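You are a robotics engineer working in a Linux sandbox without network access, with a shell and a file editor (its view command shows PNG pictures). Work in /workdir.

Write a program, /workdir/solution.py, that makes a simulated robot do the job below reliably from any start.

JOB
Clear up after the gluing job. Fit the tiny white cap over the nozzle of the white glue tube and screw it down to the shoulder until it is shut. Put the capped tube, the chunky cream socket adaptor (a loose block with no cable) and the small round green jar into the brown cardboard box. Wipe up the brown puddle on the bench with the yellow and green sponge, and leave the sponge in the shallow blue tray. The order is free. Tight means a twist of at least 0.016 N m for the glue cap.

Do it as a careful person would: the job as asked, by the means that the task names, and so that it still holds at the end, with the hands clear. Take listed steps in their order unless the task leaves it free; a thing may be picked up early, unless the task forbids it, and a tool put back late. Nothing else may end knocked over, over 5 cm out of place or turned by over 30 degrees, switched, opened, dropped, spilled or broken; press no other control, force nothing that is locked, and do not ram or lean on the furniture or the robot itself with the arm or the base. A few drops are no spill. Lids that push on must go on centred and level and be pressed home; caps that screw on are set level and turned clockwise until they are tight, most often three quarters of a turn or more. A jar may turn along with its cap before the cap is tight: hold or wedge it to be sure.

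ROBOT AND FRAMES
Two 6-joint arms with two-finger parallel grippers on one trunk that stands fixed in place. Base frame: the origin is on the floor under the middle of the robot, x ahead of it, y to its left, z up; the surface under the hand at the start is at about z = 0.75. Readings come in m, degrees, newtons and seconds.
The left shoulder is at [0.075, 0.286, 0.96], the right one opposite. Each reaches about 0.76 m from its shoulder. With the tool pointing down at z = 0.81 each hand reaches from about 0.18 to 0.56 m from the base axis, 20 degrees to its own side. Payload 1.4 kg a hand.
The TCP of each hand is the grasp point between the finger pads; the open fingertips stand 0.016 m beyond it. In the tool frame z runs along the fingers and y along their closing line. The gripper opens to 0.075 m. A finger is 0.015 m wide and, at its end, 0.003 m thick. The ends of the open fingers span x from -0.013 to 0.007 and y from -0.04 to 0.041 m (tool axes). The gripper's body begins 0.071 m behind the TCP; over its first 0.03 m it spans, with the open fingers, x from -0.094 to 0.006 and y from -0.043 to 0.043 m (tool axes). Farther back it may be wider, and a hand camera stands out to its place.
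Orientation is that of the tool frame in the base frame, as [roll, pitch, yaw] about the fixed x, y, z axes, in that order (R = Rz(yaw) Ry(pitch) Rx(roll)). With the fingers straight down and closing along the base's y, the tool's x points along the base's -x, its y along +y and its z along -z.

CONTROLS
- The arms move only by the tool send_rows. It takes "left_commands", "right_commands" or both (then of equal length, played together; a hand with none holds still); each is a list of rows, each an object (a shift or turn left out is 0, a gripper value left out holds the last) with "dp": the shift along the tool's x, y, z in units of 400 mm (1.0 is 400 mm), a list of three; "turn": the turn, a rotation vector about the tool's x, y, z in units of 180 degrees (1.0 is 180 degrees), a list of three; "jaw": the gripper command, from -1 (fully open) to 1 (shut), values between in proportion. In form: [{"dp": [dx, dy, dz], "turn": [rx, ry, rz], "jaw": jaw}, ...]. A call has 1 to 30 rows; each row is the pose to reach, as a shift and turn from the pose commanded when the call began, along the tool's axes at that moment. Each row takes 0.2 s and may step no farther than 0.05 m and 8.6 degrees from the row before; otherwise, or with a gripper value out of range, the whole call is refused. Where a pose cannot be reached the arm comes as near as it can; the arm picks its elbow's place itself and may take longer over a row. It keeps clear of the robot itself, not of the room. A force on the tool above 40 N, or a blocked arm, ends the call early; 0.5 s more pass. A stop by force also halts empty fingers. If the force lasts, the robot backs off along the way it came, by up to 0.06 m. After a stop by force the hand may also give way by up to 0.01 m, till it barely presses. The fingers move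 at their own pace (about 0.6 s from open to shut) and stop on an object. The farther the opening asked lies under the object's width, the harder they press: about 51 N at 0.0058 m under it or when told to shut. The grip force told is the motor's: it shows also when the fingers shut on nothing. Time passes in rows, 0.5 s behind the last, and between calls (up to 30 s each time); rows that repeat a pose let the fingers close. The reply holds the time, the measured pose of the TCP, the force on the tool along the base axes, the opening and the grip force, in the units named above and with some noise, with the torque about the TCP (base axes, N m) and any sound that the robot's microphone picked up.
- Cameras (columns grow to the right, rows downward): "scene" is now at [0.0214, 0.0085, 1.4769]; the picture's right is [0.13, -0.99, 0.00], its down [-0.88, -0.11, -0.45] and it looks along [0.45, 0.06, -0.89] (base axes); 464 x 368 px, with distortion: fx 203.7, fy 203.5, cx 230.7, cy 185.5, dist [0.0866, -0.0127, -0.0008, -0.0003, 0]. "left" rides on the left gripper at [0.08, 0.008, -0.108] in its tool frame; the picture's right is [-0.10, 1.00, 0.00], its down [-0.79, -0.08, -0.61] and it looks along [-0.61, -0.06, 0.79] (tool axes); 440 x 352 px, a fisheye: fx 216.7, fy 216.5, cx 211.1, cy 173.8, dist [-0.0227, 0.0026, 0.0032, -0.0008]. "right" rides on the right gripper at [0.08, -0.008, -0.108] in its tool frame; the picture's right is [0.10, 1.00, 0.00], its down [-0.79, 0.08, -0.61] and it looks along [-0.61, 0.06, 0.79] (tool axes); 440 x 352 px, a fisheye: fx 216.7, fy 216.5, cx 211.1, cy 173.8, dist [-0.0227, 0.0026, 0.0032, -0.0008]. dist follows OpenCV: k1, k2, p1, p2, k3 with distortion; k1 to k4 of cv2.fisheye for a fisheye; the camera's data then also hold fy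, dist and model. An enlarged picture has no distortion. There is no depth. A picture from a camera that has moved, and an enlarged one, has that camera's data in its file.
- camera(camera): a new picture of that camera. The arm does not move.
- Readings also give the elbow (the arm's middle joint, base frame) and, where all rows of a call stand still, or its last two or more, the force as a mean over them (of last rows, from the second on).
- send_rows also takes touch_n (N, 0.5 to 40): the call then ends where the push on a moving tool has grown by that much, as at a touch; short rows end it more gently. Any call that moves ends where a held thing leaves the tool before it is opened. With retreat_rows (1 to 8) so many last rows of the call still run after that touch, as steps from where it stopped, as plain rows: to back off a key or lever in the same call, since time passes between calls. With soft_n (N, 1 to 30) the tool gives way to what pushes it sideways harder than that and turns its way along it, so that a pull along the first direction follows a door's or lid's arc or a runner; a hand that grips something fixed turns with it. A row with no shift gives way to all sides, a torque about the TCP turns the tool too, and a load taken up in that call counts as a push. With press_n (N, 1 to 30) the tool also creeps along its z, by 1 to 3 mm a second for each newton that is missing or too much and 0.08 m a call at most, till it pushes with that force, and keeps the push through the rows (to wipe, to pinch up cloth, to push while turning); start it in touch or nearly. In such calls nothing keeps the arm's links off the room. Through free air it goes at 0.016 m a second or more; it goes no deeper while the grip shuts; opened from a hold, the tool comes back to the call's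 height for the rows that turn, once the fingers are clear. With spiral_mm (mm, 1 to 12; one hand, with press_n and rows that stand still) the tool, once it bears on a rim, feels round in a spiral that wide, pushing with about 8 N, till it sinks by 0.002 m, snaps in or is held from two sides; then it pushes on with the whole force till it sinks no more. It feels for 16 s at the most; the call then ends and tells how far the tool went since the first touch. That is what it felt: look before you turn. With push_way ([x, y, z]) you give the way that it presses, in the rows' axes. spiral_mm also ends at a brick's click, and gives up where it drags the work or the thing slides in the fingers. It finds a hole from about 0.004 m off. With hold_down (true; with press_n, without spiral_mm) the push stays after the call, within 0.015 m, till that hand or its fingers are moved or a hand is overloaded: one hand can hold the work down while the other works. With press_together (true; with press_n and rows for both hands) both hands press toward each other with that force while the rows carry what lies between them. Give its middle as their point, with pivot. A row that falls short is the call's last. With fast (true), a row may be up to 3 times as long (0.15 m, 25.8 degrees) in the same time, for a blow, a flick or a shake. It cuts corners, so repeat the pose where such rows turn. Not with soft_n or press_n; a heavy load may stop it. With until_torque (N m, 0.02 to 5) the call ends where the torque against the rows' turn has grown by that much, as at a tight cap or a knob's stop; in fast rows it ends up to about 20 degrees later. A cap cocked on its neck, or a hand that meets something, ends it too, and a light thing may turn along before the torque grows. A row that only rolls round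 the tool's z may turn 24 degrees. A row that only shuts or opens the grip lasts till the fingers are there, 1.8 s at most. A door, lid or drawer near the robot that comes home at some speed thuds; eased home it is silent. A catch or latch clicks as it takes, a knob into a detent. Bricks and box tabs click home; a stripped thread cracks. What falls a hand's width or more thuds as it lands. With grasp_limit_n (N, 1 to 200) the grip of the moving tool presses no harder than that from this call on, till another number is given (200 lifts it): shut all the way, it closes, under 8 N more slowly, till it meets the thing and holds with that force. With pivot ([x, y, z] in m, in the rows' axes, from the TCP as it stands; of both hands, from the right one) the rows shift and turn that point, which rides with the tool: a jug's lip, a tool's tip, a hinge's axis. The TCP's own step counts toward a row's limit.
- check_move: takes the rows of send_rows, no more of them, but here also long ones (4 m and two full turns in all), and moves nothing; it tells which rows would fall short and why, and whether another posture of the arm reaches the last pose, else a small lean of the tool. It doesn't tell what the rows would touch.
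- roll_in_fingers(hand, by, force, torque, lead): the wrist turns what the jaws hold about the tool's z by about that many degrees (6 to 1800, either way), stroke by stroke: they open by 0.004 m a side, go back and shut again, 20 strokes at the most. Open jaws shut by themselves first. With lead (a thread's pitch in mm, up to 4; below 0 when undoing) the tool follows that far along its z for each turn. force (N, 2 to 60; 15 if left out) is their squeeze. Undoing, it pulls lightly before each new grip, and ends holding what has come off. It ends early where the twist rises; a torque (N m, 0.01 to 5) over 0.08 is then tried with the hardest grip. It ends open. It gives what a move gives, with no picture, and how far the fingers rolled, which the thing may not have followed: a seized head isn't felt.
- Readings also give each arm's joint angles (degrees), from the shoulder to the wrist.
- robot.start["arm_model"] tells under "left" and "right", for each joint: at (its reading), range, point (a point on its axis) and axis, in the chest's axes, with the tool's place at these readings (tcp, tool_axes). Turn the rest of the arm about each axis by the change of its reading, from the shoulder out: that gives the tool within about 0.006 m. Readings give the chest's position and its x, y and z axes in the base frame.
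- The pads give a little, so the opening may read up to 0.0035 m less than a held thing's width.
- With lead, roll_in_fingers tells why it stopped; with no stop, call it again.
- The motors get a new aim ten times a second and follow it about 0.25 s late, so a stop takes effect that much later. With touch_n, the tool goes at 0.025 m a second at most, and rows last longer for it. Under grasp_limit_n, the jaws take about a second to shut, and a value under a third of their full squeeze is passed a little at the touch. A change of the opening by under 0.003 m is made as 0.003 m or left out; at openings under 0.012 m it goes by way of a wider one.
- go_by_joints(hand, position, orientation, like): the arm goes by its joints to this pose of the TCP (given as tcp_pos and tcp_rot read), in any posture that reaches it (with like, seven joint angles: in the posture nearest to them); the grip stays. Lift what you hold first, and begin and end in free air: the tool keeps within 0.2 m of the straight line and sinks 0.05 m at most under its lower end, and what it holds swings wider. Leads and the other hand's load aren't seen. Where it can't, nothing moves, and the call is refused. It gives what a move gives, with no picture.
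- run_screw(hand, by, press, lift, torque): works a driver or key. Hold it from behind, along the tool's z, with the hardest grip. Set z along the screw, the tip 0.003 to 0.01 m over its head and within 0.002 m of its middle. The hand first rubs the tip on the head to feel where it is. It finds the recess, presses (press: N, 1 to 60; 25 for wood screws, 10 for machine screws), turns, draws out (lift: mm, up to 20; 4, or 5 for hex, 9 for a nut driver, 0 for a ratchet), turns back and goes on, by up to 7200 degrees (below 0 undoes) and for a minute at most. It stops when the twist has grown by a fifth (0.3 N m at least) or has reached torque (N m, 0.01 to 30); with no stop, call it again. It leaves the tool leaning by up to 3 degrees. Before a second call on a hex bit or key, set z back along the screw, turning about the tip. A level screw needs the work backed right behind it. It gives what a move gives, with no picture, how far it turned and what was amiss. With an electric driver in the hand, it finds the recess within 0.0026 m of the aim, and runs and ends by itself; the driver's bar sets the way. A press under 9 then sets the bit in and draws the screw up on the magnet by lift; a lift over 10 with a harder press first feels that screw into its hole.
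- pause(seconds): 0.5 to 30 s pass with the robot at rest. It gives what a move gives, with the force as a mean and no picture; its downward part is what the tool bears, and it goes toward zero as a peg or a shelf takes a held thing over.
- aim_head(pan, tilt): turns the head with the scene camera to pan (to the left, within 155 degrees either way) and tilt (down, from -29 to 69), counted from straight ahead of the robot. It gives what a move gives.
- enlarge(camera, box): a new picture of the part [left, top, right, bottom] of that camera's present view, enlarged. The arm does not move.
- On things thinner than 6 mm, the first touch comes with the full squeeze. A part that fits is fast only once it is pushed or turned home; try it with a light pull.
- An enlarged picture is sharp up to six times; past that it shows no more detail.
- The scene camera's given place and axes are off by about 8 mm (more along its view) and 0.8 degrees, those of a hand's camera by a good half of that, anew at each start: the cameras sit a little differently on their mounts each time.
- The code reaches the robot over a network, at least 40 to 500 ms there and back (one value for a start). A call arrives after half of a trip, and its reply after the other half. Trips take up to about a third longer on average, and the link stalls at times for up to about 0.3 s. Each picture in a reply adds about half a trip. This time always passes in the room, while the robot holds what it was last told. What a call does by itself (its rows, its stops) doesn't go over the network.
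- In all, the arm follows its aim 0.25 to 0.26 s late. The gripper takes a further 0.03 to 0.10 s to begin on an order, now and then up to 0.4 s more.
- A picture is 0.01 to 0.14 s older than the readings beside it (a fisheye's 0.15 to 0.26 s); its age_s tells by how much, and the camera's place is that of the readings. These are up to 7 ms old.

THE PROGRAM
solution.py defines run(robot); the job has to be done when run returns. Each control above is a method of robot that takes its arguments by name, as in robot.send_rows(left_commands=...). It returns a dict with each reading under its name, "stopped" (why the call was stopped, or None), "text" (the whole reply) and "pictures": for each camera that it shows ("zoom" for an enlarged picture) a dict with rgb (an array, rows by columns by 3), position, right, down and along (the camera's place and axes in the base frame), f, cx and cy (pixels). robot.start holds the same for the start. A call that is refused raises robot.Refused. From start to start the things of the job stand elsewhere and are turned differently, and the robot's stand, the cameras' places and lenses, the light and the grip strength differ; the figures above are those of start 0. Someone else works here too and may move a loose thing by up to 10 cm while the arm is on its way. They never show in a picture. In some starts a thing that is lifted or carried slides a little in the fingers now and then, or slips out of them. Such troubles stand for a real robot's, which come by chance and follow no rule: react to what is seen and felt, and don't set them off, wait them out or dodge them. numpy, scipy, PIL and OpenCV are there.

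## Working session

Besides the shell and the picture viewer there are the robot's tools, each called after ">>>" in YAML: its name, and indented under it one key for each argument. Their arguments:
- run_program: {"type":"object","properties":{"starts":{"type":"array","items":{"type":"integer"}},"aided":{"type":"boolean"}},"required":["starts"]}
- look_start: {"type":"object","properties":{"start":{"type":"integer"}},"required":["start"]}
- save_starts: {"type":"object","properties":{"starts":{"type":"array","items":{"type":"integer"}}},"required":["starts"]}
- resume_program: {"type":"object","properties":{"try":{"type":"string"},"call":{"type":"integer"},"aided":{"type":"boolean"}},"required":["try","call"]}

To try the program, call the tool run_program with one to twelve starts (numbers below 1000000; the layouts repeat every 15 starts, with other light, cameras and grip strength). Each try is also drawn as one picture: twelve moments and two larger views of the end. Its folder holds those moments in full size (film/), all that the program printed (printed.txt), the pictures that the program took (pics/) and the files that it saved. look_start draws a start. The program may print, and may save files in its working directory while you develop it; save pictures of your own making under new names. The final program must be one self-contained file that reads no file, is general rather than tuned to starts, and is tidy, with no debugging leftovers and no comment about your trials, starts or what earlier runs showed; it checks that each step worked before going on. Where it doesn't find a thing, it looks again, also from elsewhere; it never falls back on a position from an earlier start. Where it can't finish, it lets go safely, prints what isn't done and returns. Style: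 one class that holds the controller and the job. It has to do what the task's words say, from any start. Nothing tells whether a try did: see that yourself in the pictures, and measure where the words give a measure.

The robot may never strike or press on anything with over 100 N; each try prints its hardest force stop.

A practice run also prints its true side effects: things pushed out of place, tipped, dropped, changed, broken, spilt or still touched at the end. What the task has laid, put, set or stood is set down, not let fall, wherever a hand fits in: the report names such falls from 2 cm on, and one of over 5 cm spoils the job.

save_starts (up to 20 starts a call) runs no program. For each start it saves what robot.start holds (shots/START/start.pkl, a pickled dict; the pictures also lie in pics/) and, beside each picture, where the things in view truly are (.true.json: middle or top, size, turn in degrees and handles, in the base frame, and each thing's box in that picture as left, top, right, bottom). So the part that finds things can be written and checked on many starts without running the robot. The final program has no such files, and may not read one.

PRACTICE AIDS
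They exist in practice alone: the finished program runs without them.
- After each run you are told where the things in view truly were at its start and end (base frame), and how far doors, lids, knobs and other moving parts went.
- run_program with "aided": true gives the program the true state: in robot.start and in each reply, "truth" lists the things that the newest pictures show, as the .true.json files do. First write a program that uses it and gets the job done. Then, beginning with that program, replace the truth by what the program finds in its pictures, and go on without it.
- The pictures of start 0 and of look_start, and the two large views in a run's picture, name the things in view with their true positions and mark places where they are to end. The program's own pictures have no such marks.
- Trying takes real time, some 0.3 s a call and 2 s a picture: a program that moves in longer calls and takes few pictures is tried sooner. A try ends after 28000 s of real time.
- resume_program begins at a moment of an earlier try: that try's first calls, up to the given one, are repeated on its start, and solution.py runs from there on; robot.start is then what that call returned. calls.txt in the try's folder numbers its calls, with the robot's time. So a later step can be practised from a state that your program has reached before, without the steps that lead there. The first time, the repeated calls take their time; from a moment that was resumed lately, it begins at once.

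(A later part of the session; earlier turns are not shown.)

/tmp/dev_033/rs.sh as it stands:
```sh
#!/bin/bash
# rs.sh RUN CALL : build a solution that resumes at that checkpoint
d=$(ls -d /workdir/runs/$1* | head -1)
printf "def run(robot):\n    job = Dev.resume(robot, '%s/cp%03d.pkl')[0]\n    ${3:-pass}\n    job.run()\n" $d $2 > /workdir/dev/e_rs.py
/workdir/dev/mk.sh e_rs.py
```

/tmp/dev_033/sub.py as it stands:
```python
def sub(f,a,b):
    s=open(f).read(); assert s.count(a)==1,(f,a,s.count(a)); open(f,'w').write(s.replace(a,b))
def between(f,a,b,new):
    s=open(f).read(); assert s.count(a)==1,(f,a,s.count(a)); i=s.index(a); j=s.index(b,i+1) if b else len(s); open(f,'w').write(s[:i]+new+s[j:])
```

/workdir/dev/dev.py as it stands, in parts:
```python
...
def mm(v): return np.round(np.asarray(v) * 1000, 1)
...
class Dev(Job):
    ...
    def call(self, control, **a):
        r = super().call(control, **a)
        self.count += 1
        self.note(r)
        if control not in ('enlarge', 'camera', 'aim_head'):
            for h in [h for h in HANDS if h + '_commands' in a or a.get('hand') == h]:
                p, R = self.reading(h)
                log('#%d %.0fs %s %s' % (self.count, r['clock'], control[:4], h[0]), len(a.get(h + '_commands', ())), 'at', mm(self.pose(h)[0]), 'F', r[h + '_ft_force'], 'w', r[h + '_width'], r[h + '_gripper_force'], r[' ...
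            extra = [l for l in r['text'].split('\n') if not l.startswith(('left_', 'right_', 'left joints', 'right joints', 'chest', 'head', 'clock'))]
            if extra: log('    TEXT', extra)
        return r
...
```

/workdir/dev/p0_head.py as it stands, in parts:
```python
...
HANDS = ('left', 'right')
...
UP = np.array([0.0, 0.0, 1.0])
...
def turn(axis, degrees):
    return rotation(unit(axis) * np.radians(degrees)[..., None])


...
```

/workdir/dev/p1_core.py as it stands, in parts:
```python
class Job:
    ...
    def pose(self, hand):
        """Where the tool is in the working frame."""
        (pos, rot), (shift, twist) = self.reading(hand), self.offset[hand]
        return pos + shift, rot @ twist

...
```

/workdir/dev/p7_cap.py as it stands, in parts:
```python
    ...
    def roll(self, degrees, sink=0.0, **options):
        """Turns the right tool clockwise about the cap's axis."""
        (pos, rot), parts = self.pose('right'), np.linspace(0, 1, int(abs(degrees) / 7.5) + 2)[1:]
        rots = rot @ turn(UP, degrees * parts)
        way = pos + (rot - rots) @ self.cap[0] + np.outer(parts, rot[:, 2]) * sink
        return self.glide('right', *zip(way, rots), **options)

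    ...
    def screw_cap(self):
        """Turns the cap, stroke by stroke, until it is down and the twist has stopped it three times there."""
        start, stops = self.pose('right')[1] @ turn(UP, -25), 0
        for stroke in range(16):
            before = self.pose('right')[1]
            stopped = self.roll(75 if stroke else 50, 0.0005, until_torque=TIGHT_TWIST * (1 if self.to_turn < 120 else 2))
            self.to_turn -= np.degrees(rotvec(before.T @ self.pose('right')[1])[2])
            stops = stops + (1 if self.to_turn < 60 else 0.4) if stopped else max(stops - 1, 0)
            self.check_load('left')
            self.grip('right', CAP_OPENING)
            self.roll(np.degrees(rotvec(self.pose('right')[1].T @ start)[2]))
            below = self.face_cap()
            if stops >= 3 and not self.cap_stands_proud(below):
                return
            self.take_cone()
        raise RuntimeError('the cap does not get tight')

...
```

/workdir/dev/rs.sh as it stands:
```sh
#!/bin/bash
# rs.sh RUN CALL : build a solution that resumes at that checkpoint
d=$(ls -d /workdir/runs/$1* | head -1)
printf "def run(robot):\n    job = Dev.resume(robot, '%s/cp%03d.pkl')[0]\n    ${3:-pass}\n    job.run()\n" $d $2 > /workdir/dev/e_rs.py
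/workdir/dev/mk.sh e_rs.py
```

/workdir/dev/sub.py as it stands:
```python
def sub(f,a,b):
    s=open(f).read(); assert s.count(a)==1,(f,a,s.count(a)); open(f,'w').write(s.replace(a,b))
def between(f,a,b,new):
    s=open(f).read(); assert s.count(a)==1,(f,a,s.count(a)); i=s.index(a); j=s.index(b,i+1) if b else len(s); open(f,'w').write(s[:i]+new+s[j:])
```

```bash
cd /workdir/dev; sed -n 160,262p ../runs/035_start11/log.txt | cut -c1-200 | sed 's/  */ /g' | grep -v TEXT | head -105
```

```text
#136 235s send r 1 at [ 341.4 -180. 919.1] F [2.7, 0.2, 0.5] w 0.0076 31.6 
#137 236s send r 1 at [ 340.7 -181. 919.5] F [-1.4, -1.1, -0.9] w 0.0076 31.8 
#138 237s send r 1 at [ 341.9 -180.4 919.4] F [1.8, 0.1, 0.8] w 0.0076 31.5 
#139 238s send r 1 at [ 341.5 -180.7 919.4] F [1.9, 0.2, 0.5] w 0.0076 31.6 
#140 238s send r 1 at [ 341.4 -180.4 919.4] F [1.9, 0.3, 0.6] w 0.0076 32.2 
checkpoint 140
#141 241s send r 7 at [ 341.4 -178.8 918.5] F [-0.2, -0.1, -0.1] w 0.0076 31.1 {'until_torque': 0.07}
 STROKE False 50 w 7.6 31.1 0.07 link [-1.9 2.6 2.9] nozzle [-29.8 -0.1 3.8] cap 345,-187,908 y47 t7 tube 343,-179,845 y121 t6
#142 243s send r 3 at [ 341.4 -178.6 918.6] F [2.3, 1.1, 0.3] w 0.0336 0.1 
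#143 246s send r 11 at [ 343.6 -179.9 921.1] F [-1.3, -1.4, -1.7] w 0.0336 0.1 
 |TUBE_BEL q0.81 0.3 0d
 |SHOULDER q0.73 2.5 0d
#146 249s send r 1 at [ 341. -184.1 921.1] F [3.5, 2.2, 0.7] w 0.0336 0.1 
#147 250s send r 1 at [ 340.3 -184.2 920.1] F [-0.6, 0.2, 1.1] w 0.0336 0.0 
 |TUBE_BEL q0.84 0.4 0d
 |SHOULDER q0.56 1.7 0d
#150 252s send r 1 at [ 341.3 -184.9 918.2] F [1.6, 0.3, 1.6] w 0.0336 0.1 
 |H 8.3 q0.65
#151 255s send r 3 at [ 342. -185.8 916.1] F [1.2, 0.5, 0.4] w 0.0072 41.4 {'grasp_limit_n': 35}
#152 259s send r 11 at [ 340.5 -182.6 916.2] F [5.3, 1.8, 1.3] w 0.0072 40.9 {'until_torque': 0.07}
 STROKE False 75 w 7.2 40.9 0.07 link [-1.3 -1.2 1.4] nozzle [-29.5 0.2 4.2] cap 346,-190,905 y-27 t11 tube 341,-179,843 y120 t10
#153 260s send r 3 at [ 340.3 -182.7 915.8] F [3.6, 1.3, 1.2] w 0.0342 0.1 
#154 263s send r 11 at [ 341.7 -183.5 918.6] F [4.5, 1.7, 1.3] w 0.0342 0.1 
 |TUBE_BEL q0.86 1.2 0d
 |SHOULDER q0.49 0.4 0d
#157 266s send r 1 at [ 341. -185.4 918.2] F [3.8, 1.5, 1.0] w 0.0342 0.0 
#158 267s send r 1 at [ 340.6 -186.4 916.9] F [-3.7, -1.8, 1.0] w 0.034 0.1 
#159 268s send r 1 at [ 340.3 -186.2 914.7] F [0.9, 0.8, 2.4] w 0.034 0.0 
 |TUBE_BEL q0.91 0.1 0d
 |SHOULDER q0.51 1.2 0d
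#162 271s send r 1 at [ 340. -185.5 914. ] F [0.6, -1.5, 3.1] w 0.034 0.1 
#163 272s send r 1 at [ 340.1 -185.7 913.5] F [0.0, -1.2, 2.0] w 0.034 0.0 
#164 272s send r 1 at [ 339.8 -185.6 912.4] F [-2.6, -1.2, 1.0] w 0.034 0.0 
 |TUBE_BEL q0.91 0.1 0d
 |SHOULDER q0.51 1.0 0d
#167 275s send r 1 at [ 339.5 -185.6 910.8] F [-3.7, -2.1, 2.0] w 0.034 0.0 
#168 276s send r 1 at [ 339.5 -185.5 909.8] F [-4.6, -4.2, -0.4] w 0.034 0.1 
#169 277s send r 1 at [ 339.8 -185.8 910.7] F [3.5, 1.5, 1.0] w 0.0342 0.1 
#170 278s send r 1 at [ 339.6 -185.3 910.4] F [1.8, -1.8, 3.7] w 0.0342 0.1 
#171 279s send r 1 at [ 339.2 -185.6 910.2] F [-5.2, -3.7, 2.5] w 0.0342 0.0 
#172 280s send r 1 at [ 339.4 -185.3 910.5] F [3.3, 0.5, 0.9] w 0.034 0.0 
#173 281s send r 1 at [ 339.3 -185.4 910.1] F [-1.9, -1.1, 2.8] w 0.0342 0.0 
 |TUBE_BEL q0.89 0.1 0d
 |SHOULDER q0.51 0.0 0d
#176 284s send r 1 at [ 339.6 -185.6 909.1] F [-0.7, -2.6, 3.7] w 0.034 0.0 
#177 285s send r 1 at [ 339.1 -184.9 907.3] F [-2.7, -2.7, 1.6] w 0.034 0.0 
#178 285s send r 1 at [ 339.2 -184.8 907.7] F [3.8, -0.7, 0.8] w 0.0342 0.0 
#179 286s send r 1 at [ 339.2 -184.8 907.2] F [-2.8, -2.5, 1.7] w 0.0342 0.1 
#180 287s send r 1 at [ 339.2 -184.6 907.5] F [2.1, -0.4, 0.1] w 0.034 0.1 
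#181 288s send r 1 at [ 339.2 -184.6 907.5] F [1.8, 0.4, 1.3] w 0.034 0.0 
#182 289s send r 1 at [ 339.2 -184.6 907.5] F [1.5, 0.1, 0.3] w 0.034 0.0 
 |H None q0.39
#183 291s send r 3 at [ 342. -181.5 907.4] F [2.5, -0.3, 1.1] w 0.0076 41.5 {'grasp_limit_n': 35}
#184 296s send r 11 at [ 341.6 -179.2 908.2] F [7.2, 1.6, 1.3] w 0.0076 40.6 {'until_torque': 0.07}
 STROKE False 75 w 7.6 40.6 0.07 link [-1.4 -2.6 2. ] nozzle [-28.8 -0.3 4.9] cap 343,-189,897 y-101 t11 tube 339,-177,836 y120 t11
#185 297s send r 3 at [ 341.2 -179.7 908.2] F [1.0, 0.8, -0.4] w 0.0336 0.1 
#186 300s send r 11 at [ 347.3 -180.5 912.6] F [1.9, -1.1, 0.6] w 0.0336 0.0 
 |TUBE_BEL q0.73 0.1 0d
 |SHOULDER q0.69 1.2 0d
#189 303s send r 2 at [ 340. -183.4 913.8] F [5.1, 1.0, -0.5] w 0.0336 0.0 
#190 304s send r 1 at [ 339.5 -184.4 910.9] F [-1.7, -2.2, 2.8] w 0.0336 0.1 
#191 305s send r 1 at [ 338.6 -184.2 911.4] F [3.3, 1.6, -0.8] w 0.0336 0.1 
#192 306s send r 1 at [ 336.9 -185.4 911.5] F [3.2, -0.3, 0.4] w 0.0336 0.0 
#193 307s send r 1 at [ 336.9 -185.1 911.1] F [-1.2, -0.6, 2.7] w 0.0336 0.0 
#194 308s send r 1 at [ 336.9 -185.1 911.4] F [-0.7, -2.8, -1.1] w 0.0336 0.0 
#195 309s send r 1 at [ 336.9 -185.1 911.1] F [-1.1, -1.5, 2.4] w 0.0336 0.0 
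 |TUBE_BEL q0.90 0.1 0d
 |SHOULDER q0.56 0.3 0d
#198 312s send r 1 at [ 337.1 -185.1 910. ] F [0.0, -1.5, 2.9] w 0.0336 0.1 
#199 312s send r 1 at [ 337. -185. 908.] F [-5.0, -3.3, 1.7] w 0.0336 0.0 
#200 313s send r 1 at [ 337. -185. 908.4] F [1.3, -0.2, 0.1] w 0.0336 0.0 
#201 314s send r 1 at [ 337. -185. 908.4] F [2.7, 0.2, -0.3] w 0.0336 0.0 
#202 315s send r 1 at [ 337. -184.9 908.4] F [2.2, -0.3, 0.7] w 0.0336 0.0 
#203 316s send r 1 at [ 337. -184.9 908.4] F [1.1, 1.2, 0.9] w 0.0336 0.1 
#204 317s send r 1 at [ 337. -184.9 908.4] F [2.0, -0.6, 1.2] w 0.0336 0.1 
 |TUBE_BEL q0.92 0.2 0d
 |SHOULDER q0.55 0.2 0d
#207 320s send r 1 at [ 337.5 -184.8 907.2] F [-1.9, -2.4, 3.1] w 0.0336 0.0 
#208 321s send r 1 at [ 337.4 -185.1 904.8] F [0.4, -0.1, 2.4] w 0.0336 0.1 
#209 322s send r 1 at [ 337.3 -184.6 905. ] F [1.1, -0.3, 0.8] w 0.0336 0.1 
#210 323s send r 1 at [ 337.1 -184.3 904.6] F [-5.5, -3.6, 1.5] w 0.0336 0.0 
#211 324s send r 1 at [ 337.3 -184.4 904.8] F [1.2, -0.1, 0.8] w 0.0336 0.0 
#212 324s send r 1 at [ 337.3 -184.4 904.8] F [0.4, -1.5, 1.2] w 0.0336 0.1 
#213 325s send r 1 at [ 337.3 -184.4 904.9] F [0.6, -0.2, 0.6] w 0.0336 0.0 
 |TUBE_BEL q0.94 0.0 0d
 |SHOULDER q0.56 0.8 0d
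#216 328s send r 1 at [ 337.5 -184.1 903. ] F [-2.8, -4.8, 4.1] w 0.0336 0.0 
#217 329s send r 1 at [ 337.2 -183.5 901.7] F [-4.7, -3.9, 2.6] w 0.0336 0.1 
#218 330s send r 1 at [ 337.2 -183.6 901.7] F [-2.1, -2.8, 1.9] w 0.0336 0.0 
#219 331s send r 1 at [ 337.2 -183.5 901.7] F [-2.4, -2.0, 3.7] w 0.0336 0.1 
#220 332s send r 1 at [ 337.2 -183.5 901.7] F [-2.5, -2.5, 2.3] w 0.0336 0.1 
#221 333s send r 1 at [ 337.2 -183.5 901.7] F [-1.7, -1.9, 2.4] w 0.0336 0.1 
#222 334s send r 1 at [ 337.2 -183.5 901.6] F [-2.0, -2.9, 2.9] w 0.0336 0.1 
 |H None q0.46
#223 336s send r 3 at [ 340. -180.9 899.3] F [-1.7, -0.5, 2.2] w 0.0072 44.7 {'grasp_limit_n': 35}
#224 341s send r 11 at [ 337.7 -177.8 900.5] F [1.1, 1.3, 1.3] w 0.007 43.9 {'until_torque': 0.07}
 STROKE False 75 w 7.0 43.9 0.07 link [-1.1 -2.7 3. ] nozzle [-28.8 -0. 4.8] cap 342,-186,889 y-173 t12 tube 338,-173,828 y120 t12
#225 342s send r 3 at [ 337.8 -177.9 900.7] F [3.4, 1.4, -0.1] w 0.034 0.0 
#226 345s send r 11 at [ 348.8 -180. 907.7] F [5.9, 0.1, 2.0] w 0.0338 0.0 
 |TUBE_BEL q0.83 0.5 0d
 |SHOULDER q0.67 2.1 0d
#229 348s send r 2 at [ 338.6 -184. 909.4] F [5.3, 0.4, 2.0] w 0.034 0.1 
#230 349s send r 1 at [ 337.7 -184.3 907.3] F [-1.3, -1.5, 1.9] w 0.0338 0.0 
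```

```bash
cd /workdir/runs/035_start11; ls | head -30 | tr '\n' ' '; wc -l calls.txt; grep -n "33[0-9]\.[0-9]" calls.txt | cut -c1-160 | head -14; ls cp*
```

```text
calls.txt cp040.pkl cp063.pkl cp140.pkl cp433.pkl cp455.pkl cp477.pkl f086_NOZZLE_BELOW.pkl f105_NOZZLE_BELOW.pkl f106_CAP_HELD.pkl f106_NOZZLE_ABOVE.pkl f106_SHOULDER.pkl f112_NOZZLE_BELOW.pkl f113_CAP_HELD.pkl f113_CAP_MOUTH.pkl f113_NOZZLE_ABOVE.pkl f118_NOZZLE_BELOW.pkl f119_CAP_HELD.pkl f119_CAP_MOUTH.pkl f119_NOZZLE_ABOVE.pkl f122_TUBE_BELOW.pkl f123_CAP_MOUTH.pkl f123_SHOULDER.pkl f128_TUBE_BELOW.pkl f129_SHOULDER.pkl f134_TUBE_BELOW.pkl f135_SHOULDER.pkl f144_TUBE_BELOW.pkl f145_SHOULDER.pkl f148_TUBE_BELOW.pkl 540 calls.txt
249:249 330.8 s send_rows
250:250 331.7 s send_rows
251:251 332.6 s send_rows
252:252 333.5 s send_rows
253:253 335.7 s send_rows
cp040.pkl
cp063.pkl
cp140.pkl
cp433.pkl
cp455.pkl
cp477.pkl
```

```bash
cd /workdir/dev; python3 - <<'E'
from sub import sub
sub('dev.py', """        r = super().call(control, **a)
        self.count += 1""", """        self.count += 1 + bool(self.stirred and a.get('camera') in HANDS)
        r = super().call(control, **a)""")
sub('dev.py', """'F', r[h + '_ft_force'], 'w',""", """'F', r[h + '_ft_force'], *(('L', mm(self.pose('left')[0]), r['left_ft_force']) if h == 'right' and 'upright' in self.things else ()), 'w',""")
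E
cat > ../solution.py <<'E'
import cv2
def run(robot):
    r = robot.pause(seconds=0.5)
    print({k: r[k] for k in r if k.startswith(('left', 'right'))})
    for cam in ('left', 'right', 'scene'):
        p = robot.camera(camera=cam)['pictures'][cam]
        cv2.imwrite('x_%s.png' % cam, p['rgb'][..., ::-1])
    for cam, box in (('left', [60, 0, 360, 260]), ('right', [90, 90, 350, 350]), ('scene', [230, 130, 360, 260])):
        p = robot.enlarge(camera=cam, box=box)['pictures']['zoom']
        cv2.imwrite('z_%s.png' % cam, p['rgb'][..., ::-1])
E
cat mos.py
```

```text
import sys, cv2, numpy as np
def mosaic(files, out, cols=3, scale=1.0, label=True):
    ims=[cv2.imread(f) if isinstance(f,str) else f for f in files]
    ims=[cv2.resize(i,None,fx=scale,fy=scale,interpolation=cv2.INTER_CUBIC if scale>1 else cv2.INTER_AREA) for i in ims]
    H=max(i.shape[0] for i in ims); W=max(i.shape[1] for i in ims)
    rows=(len(ims)+cols-1)//cols
    M=np.zeros((rows*H,cols*W,3),np.uint8)
    for k,i in enumerate(ims):
        y,x=k//cols*H,k%cols*W
        M[y:y+i.shape[0],x:x+i.shape[1]]=i
        if label and isinstance(files[k],str): cv2.putText(M,files[k][-24:-4],(x+3,y+12),0,0.4,(0,0,255),1)
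    cv2.imwrite(out,M)
if __name__=='__main__':
    mosaic(sys.argv[3:], '/tmp/a.png', int(sys.argv[1]), float(sys.argv[2]))
```

>>> resume_program:
  try: "035_start11"
  call: 252
  aided: true

```text
start 11: the program ran to its end; ended at 337 s after 7 calls; force stops 0; side effects: glue is still touched; picture: runs/036_start11/film.png
truly, at the start (base frame, m): screen glue tube middle [0.45, -0.059, 0.796], turned 89.0 degrees; box for repaired phones middle [0.386, 0.237, 0.78], turned -121.0 degrees; cream socket adaptor middle [0.45, -0.064, 0.769], turned 90.0 degrees; flux jar middle [0.47, 0.07, 0.762], turned 90.0 degrees; sponge middle [0.289, -0.311, 0.766]; parts tray top [0.429, -0.399, 0.751], turned 58.0 degrees; green flux lid middle [0.47, 0.07, 0.771], turned 90.0 degrees; parts tray middle [0.429, -0.399, 0.759], turned 60.0 degrees; hot air heat knob middle [0.519, -0.402, 0.808], turned to -0.0 degrees (shut -120.0, open 120.0); yellow screwdriver middle [0.563, -0.178, 0.756], turned 87.0 degrees; hot air switch middle [0.524, -0.445, 0.807], turned to 12.0 degrees (shut 12.0, open -12.0); red screwdriver middle [0.586, -0.188, 0.756], turned 98.0 degrees; hot air station middle [0.595, -0.416, 0.817], turned -90.0 degrees; hot air station flex middle [0.563, -0.032, 0.757]; hot air station plug middle [0.56, 0.2, 0.783], turned 90.0 degrees; hot air handpiece middle [0.634, -0.338, 0.795], turned -180.0 degrees
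truly, at the end (base frame, m): screen glue tube middle [0.338, -0.169, 0.823], turned 121.0 degrees; box for repaired phones middle [0.386, 0.237, 0.78], turned -121.0 degrees; cream socket adaptor middle [0.45, -0.064, 0.769], turned 90.0 degrees; flux jar middle [0.47, 0.07, 0.762], turned 90.0 degrees; sponge middle [0.427, -0.398, 0.768]; parts tray top [0.428, -0.399, 0.751], turned 58.0 degrees; glue cap middle [0.345, -0.183, 0.883], turned -100.0 degrees; yellow screwdriver middle [0.563, -0.178, 0.756], turned 87.0 degrees; parts tray middle [0.428, -0.399, 0.759], turned 60.0 degrees; red screwdriver middle [0.586, -0.188, 0.756], turned 98.0 degrees; hot air station flex middle [0.563, -0.032, 0.757]; green flux lid middle [0.47, 0.07, 0.771], turned 90.0 degrees; grey phone battery middle [0.595, 0.05, 0.753], turned 172.0 degrees; hot air station middle [0.595, -0.416, 0.817], turned -90.0 degrees; board brush middle [0.675, -0.17, 0.758], turned 94.0 degrees; hot air handpiece middle [0.634, -0.338, 0.795], turned -180.0 degrees
truly, parts that move: hot air heat knob turns from -120 (shut) to 120 (open) degrees: -0 at the start, -0 to -0 on the way, -0 at the end; hot air switch turns from 12 (shut) to -12 (open) degrees: 12 at the start, 12 to 12 on the way, 12 at the end
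{'left_tcp_pos': [0.3435, -0.164, 0.8291], 'left_tcp_rot': [176.3, 71.0, 115.4], 'left_ft_force': [-0.8, 0.3, -0.9], 'left_mean force': [-0.43, 0.87, -0.43], 'left_ft_torque': [-0.02, 0.03, -0.06], 'left_width': 0.0304, 'left_gripper_force': 16.4, 'left_joint angles': [58.0, 40.8, 0.0, 119.7, -51.5, 87.4, -2.2], 'left_elbow': [0.1619, 0.1372, 1.1599], 'right_tcp_pos': [0.337, -0.194, 0.9028], 'right_tcp_rot': [179.5, 5.9, -99.8], 'right_ft_force': [-2.1, -1.8, 2.5], 'right_mean force': [-1.88, -1.85, 2.56], 'right_ft_torque': [0.04, 0.09, 0.02], 'right_width': 0.0336, 'right_gripper_force': 0.1, 'right_joint angles': [25.0, 10.2, 0.0, 110.4, 56.3, 84.9, -55.1], 'right_elbow': [0.121, -0.272, 1.22]}
```

```bash
cd /workdir/dev; python3 mos.py 3 1 ../runs/036_start11/z_*.png; python3 -c "
import cv2; print(cv2.imread('/tmp/a.png').shape)"
```

```text
(440, 1392, 3)
```

View /tmp/a.png

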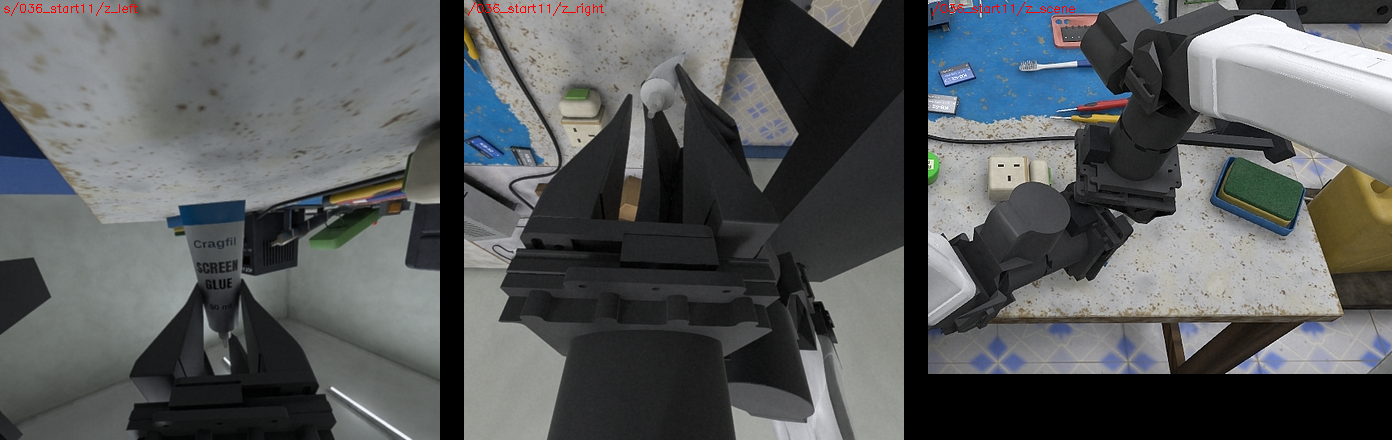

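```bash
cd /workdir/dev; cat > ../solution.py <<'E'
import numpy as np
def run(robot):
    def go(tag, dz=0.0, rz=0.0):
        n = int(max(abs(dz) / 0.004, abs(rz) / 8)) + 1
        r = robot.send_rows(right_commands=[dict(dp=[0, 0, dz * k / n / 0.4], turn=[0, 0, rz * k / n / 180]) for k in range(1, n + 1)])
        extra = [l for l in r['text'].split('\n') if not l.startswith(('left_', 'right_', 'left joints', 'right joints', 'chest', 'head', 'clock'))]
        print(tag, 'R', r['right_tcp_pos'], r['right_tcp_rot'][2], r['right_ft_force'], 'L', r['left_tcp_pos'], r['left_tcp_rot'][1], r['left_ft_force'], extra)
    go('up', -0.02)
    go('up', -0.02)
    go('turn', 0, 45)
    for _ in range(2): go('down', 0.02)
    for _ in range(2): go('down', 0.004)
    for _ in range(6): go('turnback', 0, -8)
E
```

```text
(no output)
```

>>> resume_program:
  try: "035_start11"
  call: 252

```text
start 11: the program ran to its end; ended at 353 s after 13 calls; force stops 0; side effects: glue is still touched; picture: runs/037_start11/film.png
truly, at the start (base frame, m): screen glue tube middle [0.45, -0.059, 0.796], turned 89.0 degrees; box for repaired phones middle [0.386, 0.237, 0.78], turned -121.0 degrees; cream socket adaptor middle [0.45, -0.064, 0.769], turned 90.0 degrees; flux jar middle [0.47, 0.07, 0.762], turned 90.0 degrees; sponge middle [0.289, -0.311, 0.766]; parts tray top [0.429, -0.399, 0.751], turned 58.0 degrees; green flux lid middle [0.47, 0.07, 0.771], turned 90.0 degrees; parts tray middle [0.429, -0.399, 0.759], turned 60.0 degrees; hot air heat knob middle [0.519, -0.402, 0.808], turned to -0.0 degrees (shut -120.0, open 120.0); yellow screwdriver middle [0.563, -0.178, 0.756], turned 87.0 degrees; hot air switch middle [0.524, -0.445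, 0.807], turned to 12.0 degrees (shut 12.0, open -12.0); red screwdriver middle [0.586, -0.188, 0.756], turned 98.0 degrees; hot air station middle [0.595, -0.416, 0.817], turned -90.0 degrees; hot air station flex middle [0.563, -0.032, 0.757]; hot air station plug middle [0.56, 0.2, 0.783], turned 90.0 degrees; hot air handpiece middle [0.634, -0.338, 0.795], turned -180.0 degrees
truly, at the end (base frame, m): screen glue tube middle [0.32, -0.182, 0.83], turned 117.0 degrees; box for repaired phones middle [0.386, 0.237, 0.78], turned -121.0 degrees; cream socket adaptor middle [0.45, -0.064, 0.769], turned 90.0 degrees; flux jar middle [0.47, 0.07, 0.762], turned 90.0 degrees; sponge middle [0.427, -0.398, 0.768]; parts tray top [0.428, -0.399, 0.751], turned 58.0 degrees; glue cap middle [0.332, -0.207, 0.886], turned -180.0 degrees; yellow screwdriver middle [0.563, -0.178, 0.756], turned 87.0 degrees; red screwdriver middle [0.586, -0.188, 0.756], turned 98.0 degrees; parts tray middle [0.428, -0.399, 0.759], turned 60.0 degrees; hot air station flex middle [0.563, -0.032, 0.757]; green flux lid middle [0.47, 0.07, 0.771], turned 90.0 degrees; hot air station middle [0.595, -0.416, 0.817], turned -90.0 degrees; hot air handpiece middle [0.634, -0.338, 0.795], turned -180.0 degrees; board brush middle [0.675, -0.17, 0.758], turned 94.0 degrees; hot air cradle middle [0.643, -0.338, 0.78], turned 90.0 degrees
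truly, parts that move: hot air heat knob turns from -120 (shut) to 120 (open) degrees: -0 at the start, -0 to -0 on the way, -0 at the end; hot air switch turns from 12 (shut) to -12 (open) degrees: 12 at the start, 12 to 12 on the way, 12 at the end
up R [0.3374, -0.1935, 0.9131] -99.9 [-1.5, -0.1, -1.0] L [0.3456, -0.1678, 0.837] 73.1 [-0.4, 1.7, -0.9] []
up R [0.3366, -0.1952, 0.9305] -100.1 [-1.4, 0.3, -3.1] L [0.3457, -0.168, 0.8372] 73.1 [-1.4, 1.4, -1.0] []
turn R [0.3375, -0.1946, 0.9363] -144.6 [-0.2, 0.4, 0.7] L [0.3458, -0.1681, 0.8374] 73.1 [-0.6, 1.4, -1.0] []
down R [0.3399, -0.1922, 0.9214] -144.7 [0.7, 0.7, 1.5] L [0.3458, -0.1682, 0.8375] 73.2 [0.1, 1.3, -0.2] []
down R [0.3399, -0.1907, 0.9015] -144.9 [-0.3, -0.1, 1.3] L [0.3459, -0.1683, 0.8378] 73.2 [-0.1, 0.9, 0.4] []
down R [0.34, -0.1904, 0.8973] -144.9 [-0.7, -0.3, 2.5] L [0.3459, -0.1684, 0.8379] 73.2 [0.1, 0.5, -0.4] []
down R [0.3406, -0.1891, 0.8932] -144.9 [0.6, 0.2, 0.8] L [0.3459, -0.1684, 0.838] 73.2 [-0.5, 1.3, -0.9] []
turnback R [0.3423, -0.1894, 0.8911] -137.7 [1.9, 0.2, 2.0] L [0.3459, -0.1685, 0.838] 73.2 [-0.4, 1.4, -0.9] []
turnback R [0.3497, -0.1915, 0.89] -130.8 [5.5, -1.2, 1.5] L [0.3454, -0.1687, 0.838] 73.2 [-0.3, 1.8, -0.6] []
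turnback R [0.3567, -0.1938, 0.8907] -123.6 [8.6, -1.7, -0.1] L [0.3435, -0.1696, 0.8376] 73.2 [-1.8, 1.6, -0.7] []
turnback R [0.3627, -0.1954, 0.8916] -114.8 [10.2, -1.0, 1.1] L [0.3385, -0.1711, 0.8367] 73.1 [-5.3, 3.6, 0.3] []
turnback R [0.3693, -0.1961, 0.8928] -106.8 [8.3, -3.8, -0.1] L [0.3342, -0.1729, 0.8361] 73.0 [-5.4, 3.0, -1.6] []
turnback R [0.3748, -0.1948, 0.8946] -98.7 [10.2, -2.5, 1.2] L [0.3294, -0.1755, 0.8357] 73.0 [-6.6, 3.7, -0.9] []
```

```bash
cd /workdir/dev; cat > ../solution.py <<'E'
import numpy as np
def run(robot):
    def go(dz=0.0, rz=0.0):
        n = int(max(abs(dz) / 0.01, abs(rz) / 8)) + 1
        return robot.send_rows(right_commands=[dict(dp=[0, 0, dz * k / n / 0.4], turn=[0, 0, rz * k / n / 180]) for k in range(1, n + 1)])
    go(-0.035)
    for step in (0, 12, 12, 12, 24, 24, 15, 15, 15):
        r = go(0, step); l0 = np.array(r['left_tcp_pos']); out = []; total = 0.015
        go(0.015)
        for k in range(11):
            r = go(0.004); total += 0.004
            moved = np.linalg.norm(r['left_tcp_pos'] - l0)
            if moved > 0.0008: break
        print('yaw', r['right_tcp_rot'][2], 'gap %.1f' % (1000 * (r['right_tcp_pos'][2] - l0[2])), 'left moved %.1f' % (moved * 1000), r['right_ft_force'], r['right_ft_torque'], r['right_tcp_pos'], r['left_tcp_pos'])
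        go(-total)
E
```

```text
(no output)
```

>>> resume_program:
  try: "035_start11"
  call: 252

```text
start 11: the program ran to its end; ended at 428 s after 92 calls; force stops 0; side effects: glue is still touched; picture: runs/038_start11/film.png
truly, at the start (base frame, m): screen glue tube middle [0.45, -0.059, 0.796], turned 89.0 degrees; box for repaired phones middle [0.386, 0.237, 0.78], turned -121.0 degrees; cream socket adaptor middle [0.45, -0.064, 0.769], turned 90.0 degrees; flux jar middle [0.47, 0.07, 0.762], turned 90.0 degrees; sponge middle [0.289, -0.311, 0.766]; parts tray top [0.429, -0.399, 0.751], turned 58.0 degrees; green flux lid middle [0.47, 0.07, 0.771], turned 90.0 degrees; parts tray middle [0.429, -0.399, 0.759], turned 60.0 degrees; hot air heat knob middle [0.519, -0.402, 0.808], turned to -0.0 degrees (shut -120.0, open 120.0); yellow screwdriver middle [0.563, -0.178, 0.756], turned 87.0 degrees; hot air switch middle [0.524, -0.445, 0.807], turned to 12.0 degrees (shut 12.0, open -12.0); red screwdriver middle [0.586, -0.188, 0.756], turned 98.0 degrees; hot air station middle [0.595, -0.416, 0.817], turned -90.0 degrees; hot air station flex middle [0.563, -0.032, 0.757]; hot air station plug middle [0.56, 0.2, 0.783], turned 90.0 degrees; hot air handpiece middle [0.634, -0.338, 0.795], turned -180.0 degrees
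truly, at the end (base frame, m): screen glue tube middle [0.341, -0.176, 0.834], turned 121.0 degrees; box for repaired phones middle [0.386, 0.237, 0.78], turned -121.0 degrees; cream socket adaptor middle [0.45, -0.064, 0.769], turned 90.0 degrees; flux jar middle [0.47, 0.07, 0.762], turned 90.0 degrees; sponge middle [0.427, -0.398, 0.768]; parts tray top [0.428, -0.399, 0.751], turned 58.0 degrees; glue cap middle [0.346, -0.187, 0.896], turned -100.0 degrees; yellow screwdriver middle [0.563, -0.178, 0.756], turned 87.0 degrees; parts tray middle [0.428, -0.399, 0.759], turned 60.0 degrees; red screwdriver middle [0.586, -0.188, 0.756], turned 98.0 degrees; hot air station flex middle [0.563, -0.032, 0.757]; green flux lid middle [0.47, 0.07, 0.771], turned 90.0 degrees; hot air heat knob middle [0.519, -0.402, 0.808], turned to -0.0 degrees (shut -120.0, open 120.0); board brush middle [0.675, -0.17, 0.758], turned 94.0 degrees; grey phone battery middle [0.595, 0.05, 0.753], turned 172.0 degrees; hot air handpiece middle [0.634, -0.338, 0.795], turned -180.0 degrees
truly, parts that move: hot air heat knob turns from -120 (shut) to 120 (open) degrees: -0 at the start, -0 to -0 on the way, -0 at the end; hot air switch turns from 12 (shut) to -12 (open) degrees: 12 at the start, 12 to 12 on the way, 12 at the end
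yaw -99.7 gap 71.2 left moved 2.4 [0.4, -0.1, 4.6] [0.09, 0.1, 0.0] [0.3402, -0.1916, 0.9083] [0.3452, -0.1667, 0.8351]
yaw -111.6 gap 69.1 left moved 2.4 [0.6, 0.2, 2.5] [0.05, 0.1, -0.01] [0.3397, -0.1908, 0.9068] [0.3452, -0.1675, 0.8356]
yaw -123.7 gap 66.6 left moved 3.5 [0.1, 0.0, 2.8] [0.03, 0.04, 0.05] [0.3402, -0.1904, 0.9044] [0.345, -0.167, 0.8347]
yaw -135.5 gap 61.6 left moved 1.6 [-0.2, -0.5, 3.1] [0.16, 0.07, 0.02] [0.3404, -0.1894, 0.8997] [0.3456, -0.1679, 0.8367]
yaw -159.6 gap 49.5 left moved 1.0 [-0.6, -0.6, 4.2] [-0.02, 0.1, 0.08] [0.3411, -0.1887, 0.888] [0.3459, -0.1686, 0.8375]
yaw 176.4 gap 49.1 left moved 1.3 [1.6, 0.2, 4.9] [-0.03, 0.05, 0.04] [0.3403, -0.1887, 0.888] [0.3458, -0.1687, 0.8378]
yaw 161.5 gap 47.7 left moved 2.3 [1.2, -0.7, 2.2] [-0.03, 0.04, 0.04] [0.3393, -0.1887, 0.8869] [0.3457, -0.1685, 0.8371]
yaw 146.6 gap 48.3 left moved 1.6 [1.2, 0.3, 3.3] [-0.03, 0.01, 0.07] [0.3398, -0.1892, 0.8878] [0.346, -0.169, 0.8381]
yaw 131.8 gap 48.5 left moved 1.1 [-0.1, -1.0, 3.4] [-0.03, 0.05, -0.01] [0.3404, -0.1886, 0.8879] [0.3459, -0.1693, 0.8385]
```

```bash
cd /workdir/dev; for s in 11 10 12; do f=../runs/035_start$s; n=$(grep -B1 -m1 "STROKE" $f/log.txt >/dev/null; grep -n "^checkpoint" $f/log.txt | tr '\n' ' '); echo $s $n; done; grep -n " 23[6-9]\.[0-9] s\| 24[01]\.[0-9] s" ../runs/035_start11/calls.txt
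python3 - <<'E'
from sub import sub
sub('p7_cap.py', "start, stops = self.pose('right')[1] @ turn(UP, -25), 0", "start, stops = self.pose('right')[1] @ turn(UP, 25), 0")
sub('p7_cap.py', "self.roll(75 if stroke else 50, 0.0005,", "self.roll(75 if stroke else 90, 0.0005,")
E
./rs.sh 035_start11 140 'job.screw_cap(); return'
```

```text
11 43:checkpoint 40 70:checkpoint 63 165:checkpoint 140 480:checkpoint 433 507:checkpoint 455 534:checkpoint 477
10 43:checkpoint 40 69:checkpoint 62 165:checkpoint 140 415:checkpoint 364 457:checkpoint 401 522:checkpoint 454 537:checkpoint 468 566:checkpoint 491 594:checkpoint 514 618:checkpoint 533
12 43:checkpoint 40 71:checkpoint 64 185:checkpoint 160 311:checkpoint 264 336:checkpoint 285 363:checkpoint 307 402:checkpoint 339 439:checkpoint 369 476:checkpoint 399 513:checkpoint 429
158:158 236.7 s send_rows
159:159 237.6 s send_rows
160:160 238.5 s send_rows
161:161 241.4 s send_rows
```

>>> resume_program:
  try: "035_start11"
  call: 160
  aided: true

```text
start 11: the program crashed; ended at 340 s after 76 calls; force stops 0; side effects: glue is still touched; picture: runs/039_start11/film.png
truly, at the start (base frame, m): screen glue tube middle [0.45, -0.059, 0.796], turned 89.0 degrees; box for repaired phones middle [0.386, 0.237, 0.78], turned -121.0 degrees; cream socket adaptor middle [0.45, -0.064, 0.769], turned 90.0 degrees; flux jar middle [0.47, 0.07, 0.762], turned 90.0 degrees; sponge middle [0.289, -0.311, 0.766]; parts tray top [0.429, -0.399, 0.751], turned 58.0 degrees; green flux lid middle [0.47, 0.07, 0.771], turned 90.0 degrees; parts tray middle [0.429, -0.399, 0.759], turned 60.0 degrees; hot air heat knob middle [0.519, -0.402, 0.808], turned to -0.0 degrees (shut -120.0, open 120.0); yellow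 screwdriver middle [0.563, -0.178, 0.756], turned 87.0 degrees; hot air switch middle [0.524, -0.445, 0.807], turned to 12.0 degrees (shut 12.0, open -12.0); red screwdriver middle [0.586, -0.188, 0.756], turned 98.0 degrees; hot air station middle [0.595, -0.416, 0.817], turned -90.0 degrees; hot air station flex middle [0.563, -0.032, 0.757]; hot air station plug middle [0.56, 0.2, 0.783], turned 90.0 degrees; hot air handpiece middle [0.634, -0.338, 0.795], turned -180.0 degrees
truly, at the end (base frame, m): screen glue tube middle [0.338, -0.178, 0.837], turned 120.0 degrees; box for repaired phones middle [0.386, 0.237, 0.78], turned -121.0 degrees; cream socket adaptor middle [0.45, -0.064, 0.769], turned 90.0 degrees; flux jar middle [0.47, 0.07, 0.762], turned 90.0 degrees; sponge middle [0.427, -0.398, 0.768]; parts tray top [0.428, -0.399, 0.751], turned 58.0 degrees; glue cap middle [0.341, -0.187, 0.898], turned 86.0 degrees; yellow screwdriver middle [0.563, -0.178, 0.756], turned 87.0 degrees; parts tray middle [0.428, -0.399, 0.759], turned 60.0 degrees; red screwdriver middle [0.586, -0.188, 0.756], turned 98.0 degrees; hot air station flex middle [0.563, -0.032, 0.757]; green flux lid middle [0.47, 0.07, 0.771], turned 90.0 degrees; hot air heat knob middle [0.519, -0.402, 0.808], turned to -0.0 degrees (shut -120.0, open 120.0); hot air switch middle [0.524, -0.445, 0.807], turned to 12.0 degrees (shut 12.0, open -12.0); board brush middle [0.675, -0.17, 0.758], turned 94.0 degrees; grey phone battery middle [0.595, 0.05, 0.753], turned 172.0 degrees
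truly, parts that move: hot air heat knob turns from -120 (shut) to 120 (open) degrees: -0 at the start, -0 to -0 on the way, -0 at the end; hot air switch turns from 12 (shut) to -12 (open) degrees: 12 at the start, 12 to 12 on the way, 12 at the end
Traceback (most recent call last):
  File "solution.py", line 1474, in run
    job.screw_cap(); return
    ~~~~~~~~~~~~~^^
  File "solution.py", line 1439, in screw_cap
    self.checkpoint(); super().screw_cap()
                       ~~~~~~~~~~~~~~~~~^^
  File "solution.py", line 1262, in screw_cap
    stopped = self.roll(75 if stroke else 90, 0.0005, until_torque=TIGHT_TWIST * (1 if self.to_turn < 120 else 2))
  File "solution.py", line 1435, in roll
    r = super().roll(degrees, sink, **o)
  File "solution.py", line 1221, in roll
    return self.glide('right', *zip(way, rots), **options)
           ~~~~~~~~~~^^^^^^^^^^^^^^^^^^^^^^^^^^^^^^^^^^^^^
  File "solution.py", line 772, in glide
    return self.play(hand, self.spaced(self.command[hand], rows, 0.048), **options)
           ~~~~~~~~~^^^^^^^^^^^^^^^^^^^^^^^^^^^^^^^^^^^^^^^^^^^^^^^^^^^^^^^^^^^^^^^
  File "solution.py", line 552, in play
    raise RuntimeError('the %s hand stopped: %s' % (hand, reply['stopped']))
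RuntimeError: the right hand stopped: stopped in row 3 (right hand): the held thing left the tool; the commanded pose is now the measured one
```

```bash
cd /workdir/dev; python3 sm.py 039; sed 's/  */ /g' ../runs/039_start11/log.txt | cut -c1-190 | grep -v "TEXT" | tail -48; python3 mos.py 5 0.62 $(ls ../runs/039_start11/m*SHO.png | head -10)
```

```text
039_start11 ('216', '340') w7.6:90/6.5 w6.0:75 w6.4:75 w6.6:75 w5.6:66* | low {} | 
#170 276s send r 1 at [ 336.6 -182.5 919.5] F [-1.1, -1.3, -1.4] L [ 337.6 -170.6 855.1] [-0.2, 0.9, -0.6] w 0.034 0.0 
#171 277s send r 1 at [ 336.7 -182.7 919.5] F [0.0, -1.2, -1.5] L [ 337.7 -170.5 855.1] [0.0, -0.2, 0.3] w 0.034 0.0 
#172 278s send r 1 at [ 336.7 -182.7 919.5] F [0.0, -0.4, -0.7] L [ 337.7 -170.5 855.1] [-1.0, 1.4, -0.8] w 0.034 0.0 
 |H None q0.57
#173 281s send r 3 at [ 336.9 -182.6 919.5] F [-0.3, -0.5, 0.0] L [ 337.7 -170.5 855. ] [0.0, -0.3, -0.5] w 0.0066 45.0 {'grasp_limit_n': 35}
#174 285s send r 11 at [ 341.7 -179.5 920.5] F [5.5, 1.5, 0.9] L [ 337.8 -171. 855.9] [-0.4, 1.6, -0.6] w 0.0064 44.7 {'until_torque': 0.07}
 STROKE False 75 w 6.4 44.7 0.07 link [-3. 2.3 2.7] nozzle [-29.1 0.1 4.4] cap 344,-191,907 y-145 t9 tube 341,-182,846 y120 t8
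#175 287s send r 3 at [ 341.2 -179.9 920.7] F [1.1, 0.7, 0.6] L [ 337.8 -171. 855.9] [-0.3, 0.3, 0.3] w 0.0336 0.0 
#176 289s send r 10 at [ 340.6 -181.8 921.3] F [1.5, -0.4, 0.5] L [ 337.8 -170.9 855.8] [-0.1, 1.7, 0.0] w 0.0336 0.1 
 |TUBE_BEL q0.82 0.3 0d
 |SHOULDER q0.82 0.4 0d
#180 292s send r 1 at [ 337.6 -183.1 921.4] F [4.7, 1.4, 0.0] L [ 337.9 -170.9 855.7] [-0.8, -0.1, -0.2] w 0.0336 0.1 
#181 293s send r 1 at [ 336.6 -183.1 920.8] F [-1.7, -0.9, 1.3] L [ 337.8 -170.9 855.7] [-0.6, 1.2, -0.9] w 0.0336 0.1 
 |TUBE_BEL q0.77 0.1 0d
 |SHOULDER q0.80 0.4 0d
 |H None q0.43
#185 297s send r 3 at [ 335.6 -183.9 918.8] F [-0.8, -0.1, -0.2] L [ 337.9 -170.7 855.4] [-0.3, 0.1, -0.2] w 0.0068 47.3 {'grasp_limit_n': 35}
#186 302s send r 11 at [ 339.5 -180.1 919.8] F [4.3, 1.0, 0.6] L [ 337. -171.4 856.1] [-0.9, -1.2, -0.5] w 0.0066 47.1 {'until_torque': 0.07}
 STROKE False 75 w 6.6 47.1 0.07 link [-3.4 2. 3.2] nozzle [-28.9 -0.1 4.5] cap 343,-192,907 y142 t10 tube 339,-183,846 y120 t9
#187 304s send r 3 at [ 338.6 -180.7 920.2] F [3.0, 1.4, 0.8] L [ 336.3 -170.2 853.4] [-0.5, 0.4, -0.2] w 0.0336 0.0 
#188 306s send r 11 at [ 338.8 -182.9 921.2] F [3.4, 1.1, 3.2] L [ 336.4 -170.2 853.4] [-0.5, 0.7, -0.6] w 0.0336 0.0 
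 |TUBE_BEL q0.74 0.4 0d
 |SHOULDER q0.86 1.3 0d
#192 309s send r 1 at [ 334.9 -184.1 918.9] F [4.3, 0.6, 1.0] L [ 336.5 -170.2 853.4] [-1.2, 0.9, 0.3] w 0.0336 0.1 
#193 310s send r 1 at [ 334.5 -183.8 915.5] F [-2.8, -1.7, -0.6] L [ 336.5 -170.2 853.4] [-0.5, 1.2, -0.6] w 0.0336 0.0 
#194 311s send r 1 at [ 334.1 -184.3 918. ] F [6.2, 1.1, 0.6] L [ 336.5 -170.2 853.4] [-0.8, 0.7, 0.2] w 0.0336 0.0 
 |TUBE_BEL q0.81 0.1 0d
 |SHOULDER q0.72 0.3 0d
 |H None q0.33
#198 316s send r 3 at [ 334.3 -184.5 917.9] F [1.2, 0.5, -0.5] L [ 336.5 -170.1 853.2] [0.2, -0.1, 0.4] w 0.006 33.4 {'grasp_limit_n': 35}
#199 321s send r 11 at [ 336.3 -180.4 918.1] F [-2.5, -0.6, 0.6] L [ 333.7 -171.6 852.9] [0.6, -0.5, -1.8] w 0.0056 31.5 stopped in row 11 (right hand): the torque grew by the amount asked; 
 STROKE True 66 w 5.6 31.5 0.035 link [-2.5 1.3 3. ] nozzle [-28.8 -0.5 4.6] cap 341,-192,903 y86 t9 tube 337,-182,842 y119 t9
#200 323s send r 3 at [ 336.4 -180.6 918.4] F [-1.0, 0.2, -1.4] L [ 334.2 -171.2 852.7] [0.6, -1.0, -0.8] w 0.0336 0.1 
#201 325s send r 9 at [ 337.8 -182.8 919. ] F [8.0, 1.1, 1.1] L [ 334.2 -171.1 852.7] [1.1, -0.1, -0.2] w 0.0336 0.0 
 |TUBE_BEL q0.77 0.2 0d
 |SHOULDER q0.90 0.2 0d
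#205 328s send r 1 at [ 333.7 -183.9 918.3] F [6.4, 1.7, 0.1] L [ 334.2 -171. 852.5] [0.1, 0.5, 0.0] w 0.0336 0.1 
#206 329s send r 1 at [ 331.3 -185.4 916.3] F [-4.9, -2.4, -2.4] L [ 334.2 -171. 852.5] [0.4, -0.6, -0.2] w 0.0336 0.0 
#207 330s send r 1 at [ 332.4 -185.1 916.7] F [-1.9, -1.2, -0.6] L [ 334.2 -171. 852.5] [-0.2, -0.6, -1.3] w 0.0336 0.2 
#208 331s send r 1 at [ 332.5 -184.8 916.8] F [-1.8, -0.6, -1.8] L [ 334.2 -171. 852.4] [0.0, -0.1, -0.7] w 0.0336 0.2 
 |TUBE_BEL q0.79 0.1 0d
 |SHOULDER q0.80 0.2 0d
#212 334s send r 1 at [ 332.7 -184.1 917.3] F [-4.4, -2.3, -1.8] L [ 334.2 -170.9 852.3] [0.1, -0.3, -0.4] w 0.0336 0.1 
#213 334s send r 1 at [ 333.1 -184.2 916.9] F [-1.8, -0.9, -0.1] L [ 334.2 -170.9 852.3] [0.3, 0.2, -0.1] w 0.0336 0.1 
#214 335s send r 1 at [ 332.5 -184.3 917.1] F [-0.5, -1.2, -0.6] L [ 334.2 -170.9 852.3] [0.1, 0.0, -1.2] w 0.0336 0.0 
 |H None q0.44
#215 338s send r 3 at [ 331.9 -184.2 917.8] F [-2.2, 0.0, -0.2] L [ 333.5 -170.2 850.7] [0.9, -1.1, -0.3] w 0.0042 33.8 {'grasp_limit_n': 35}
#216 340s send r 11 at [ 331. -183.5 918.8] F [0.5, 0.8, -0.3] L [ 334.5 -167.9 847.3] [0.3, -0.3, -0.1] w 0.0 41.4 stopped in row 3 (right hand): the held thing left the tool; the commanded
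```

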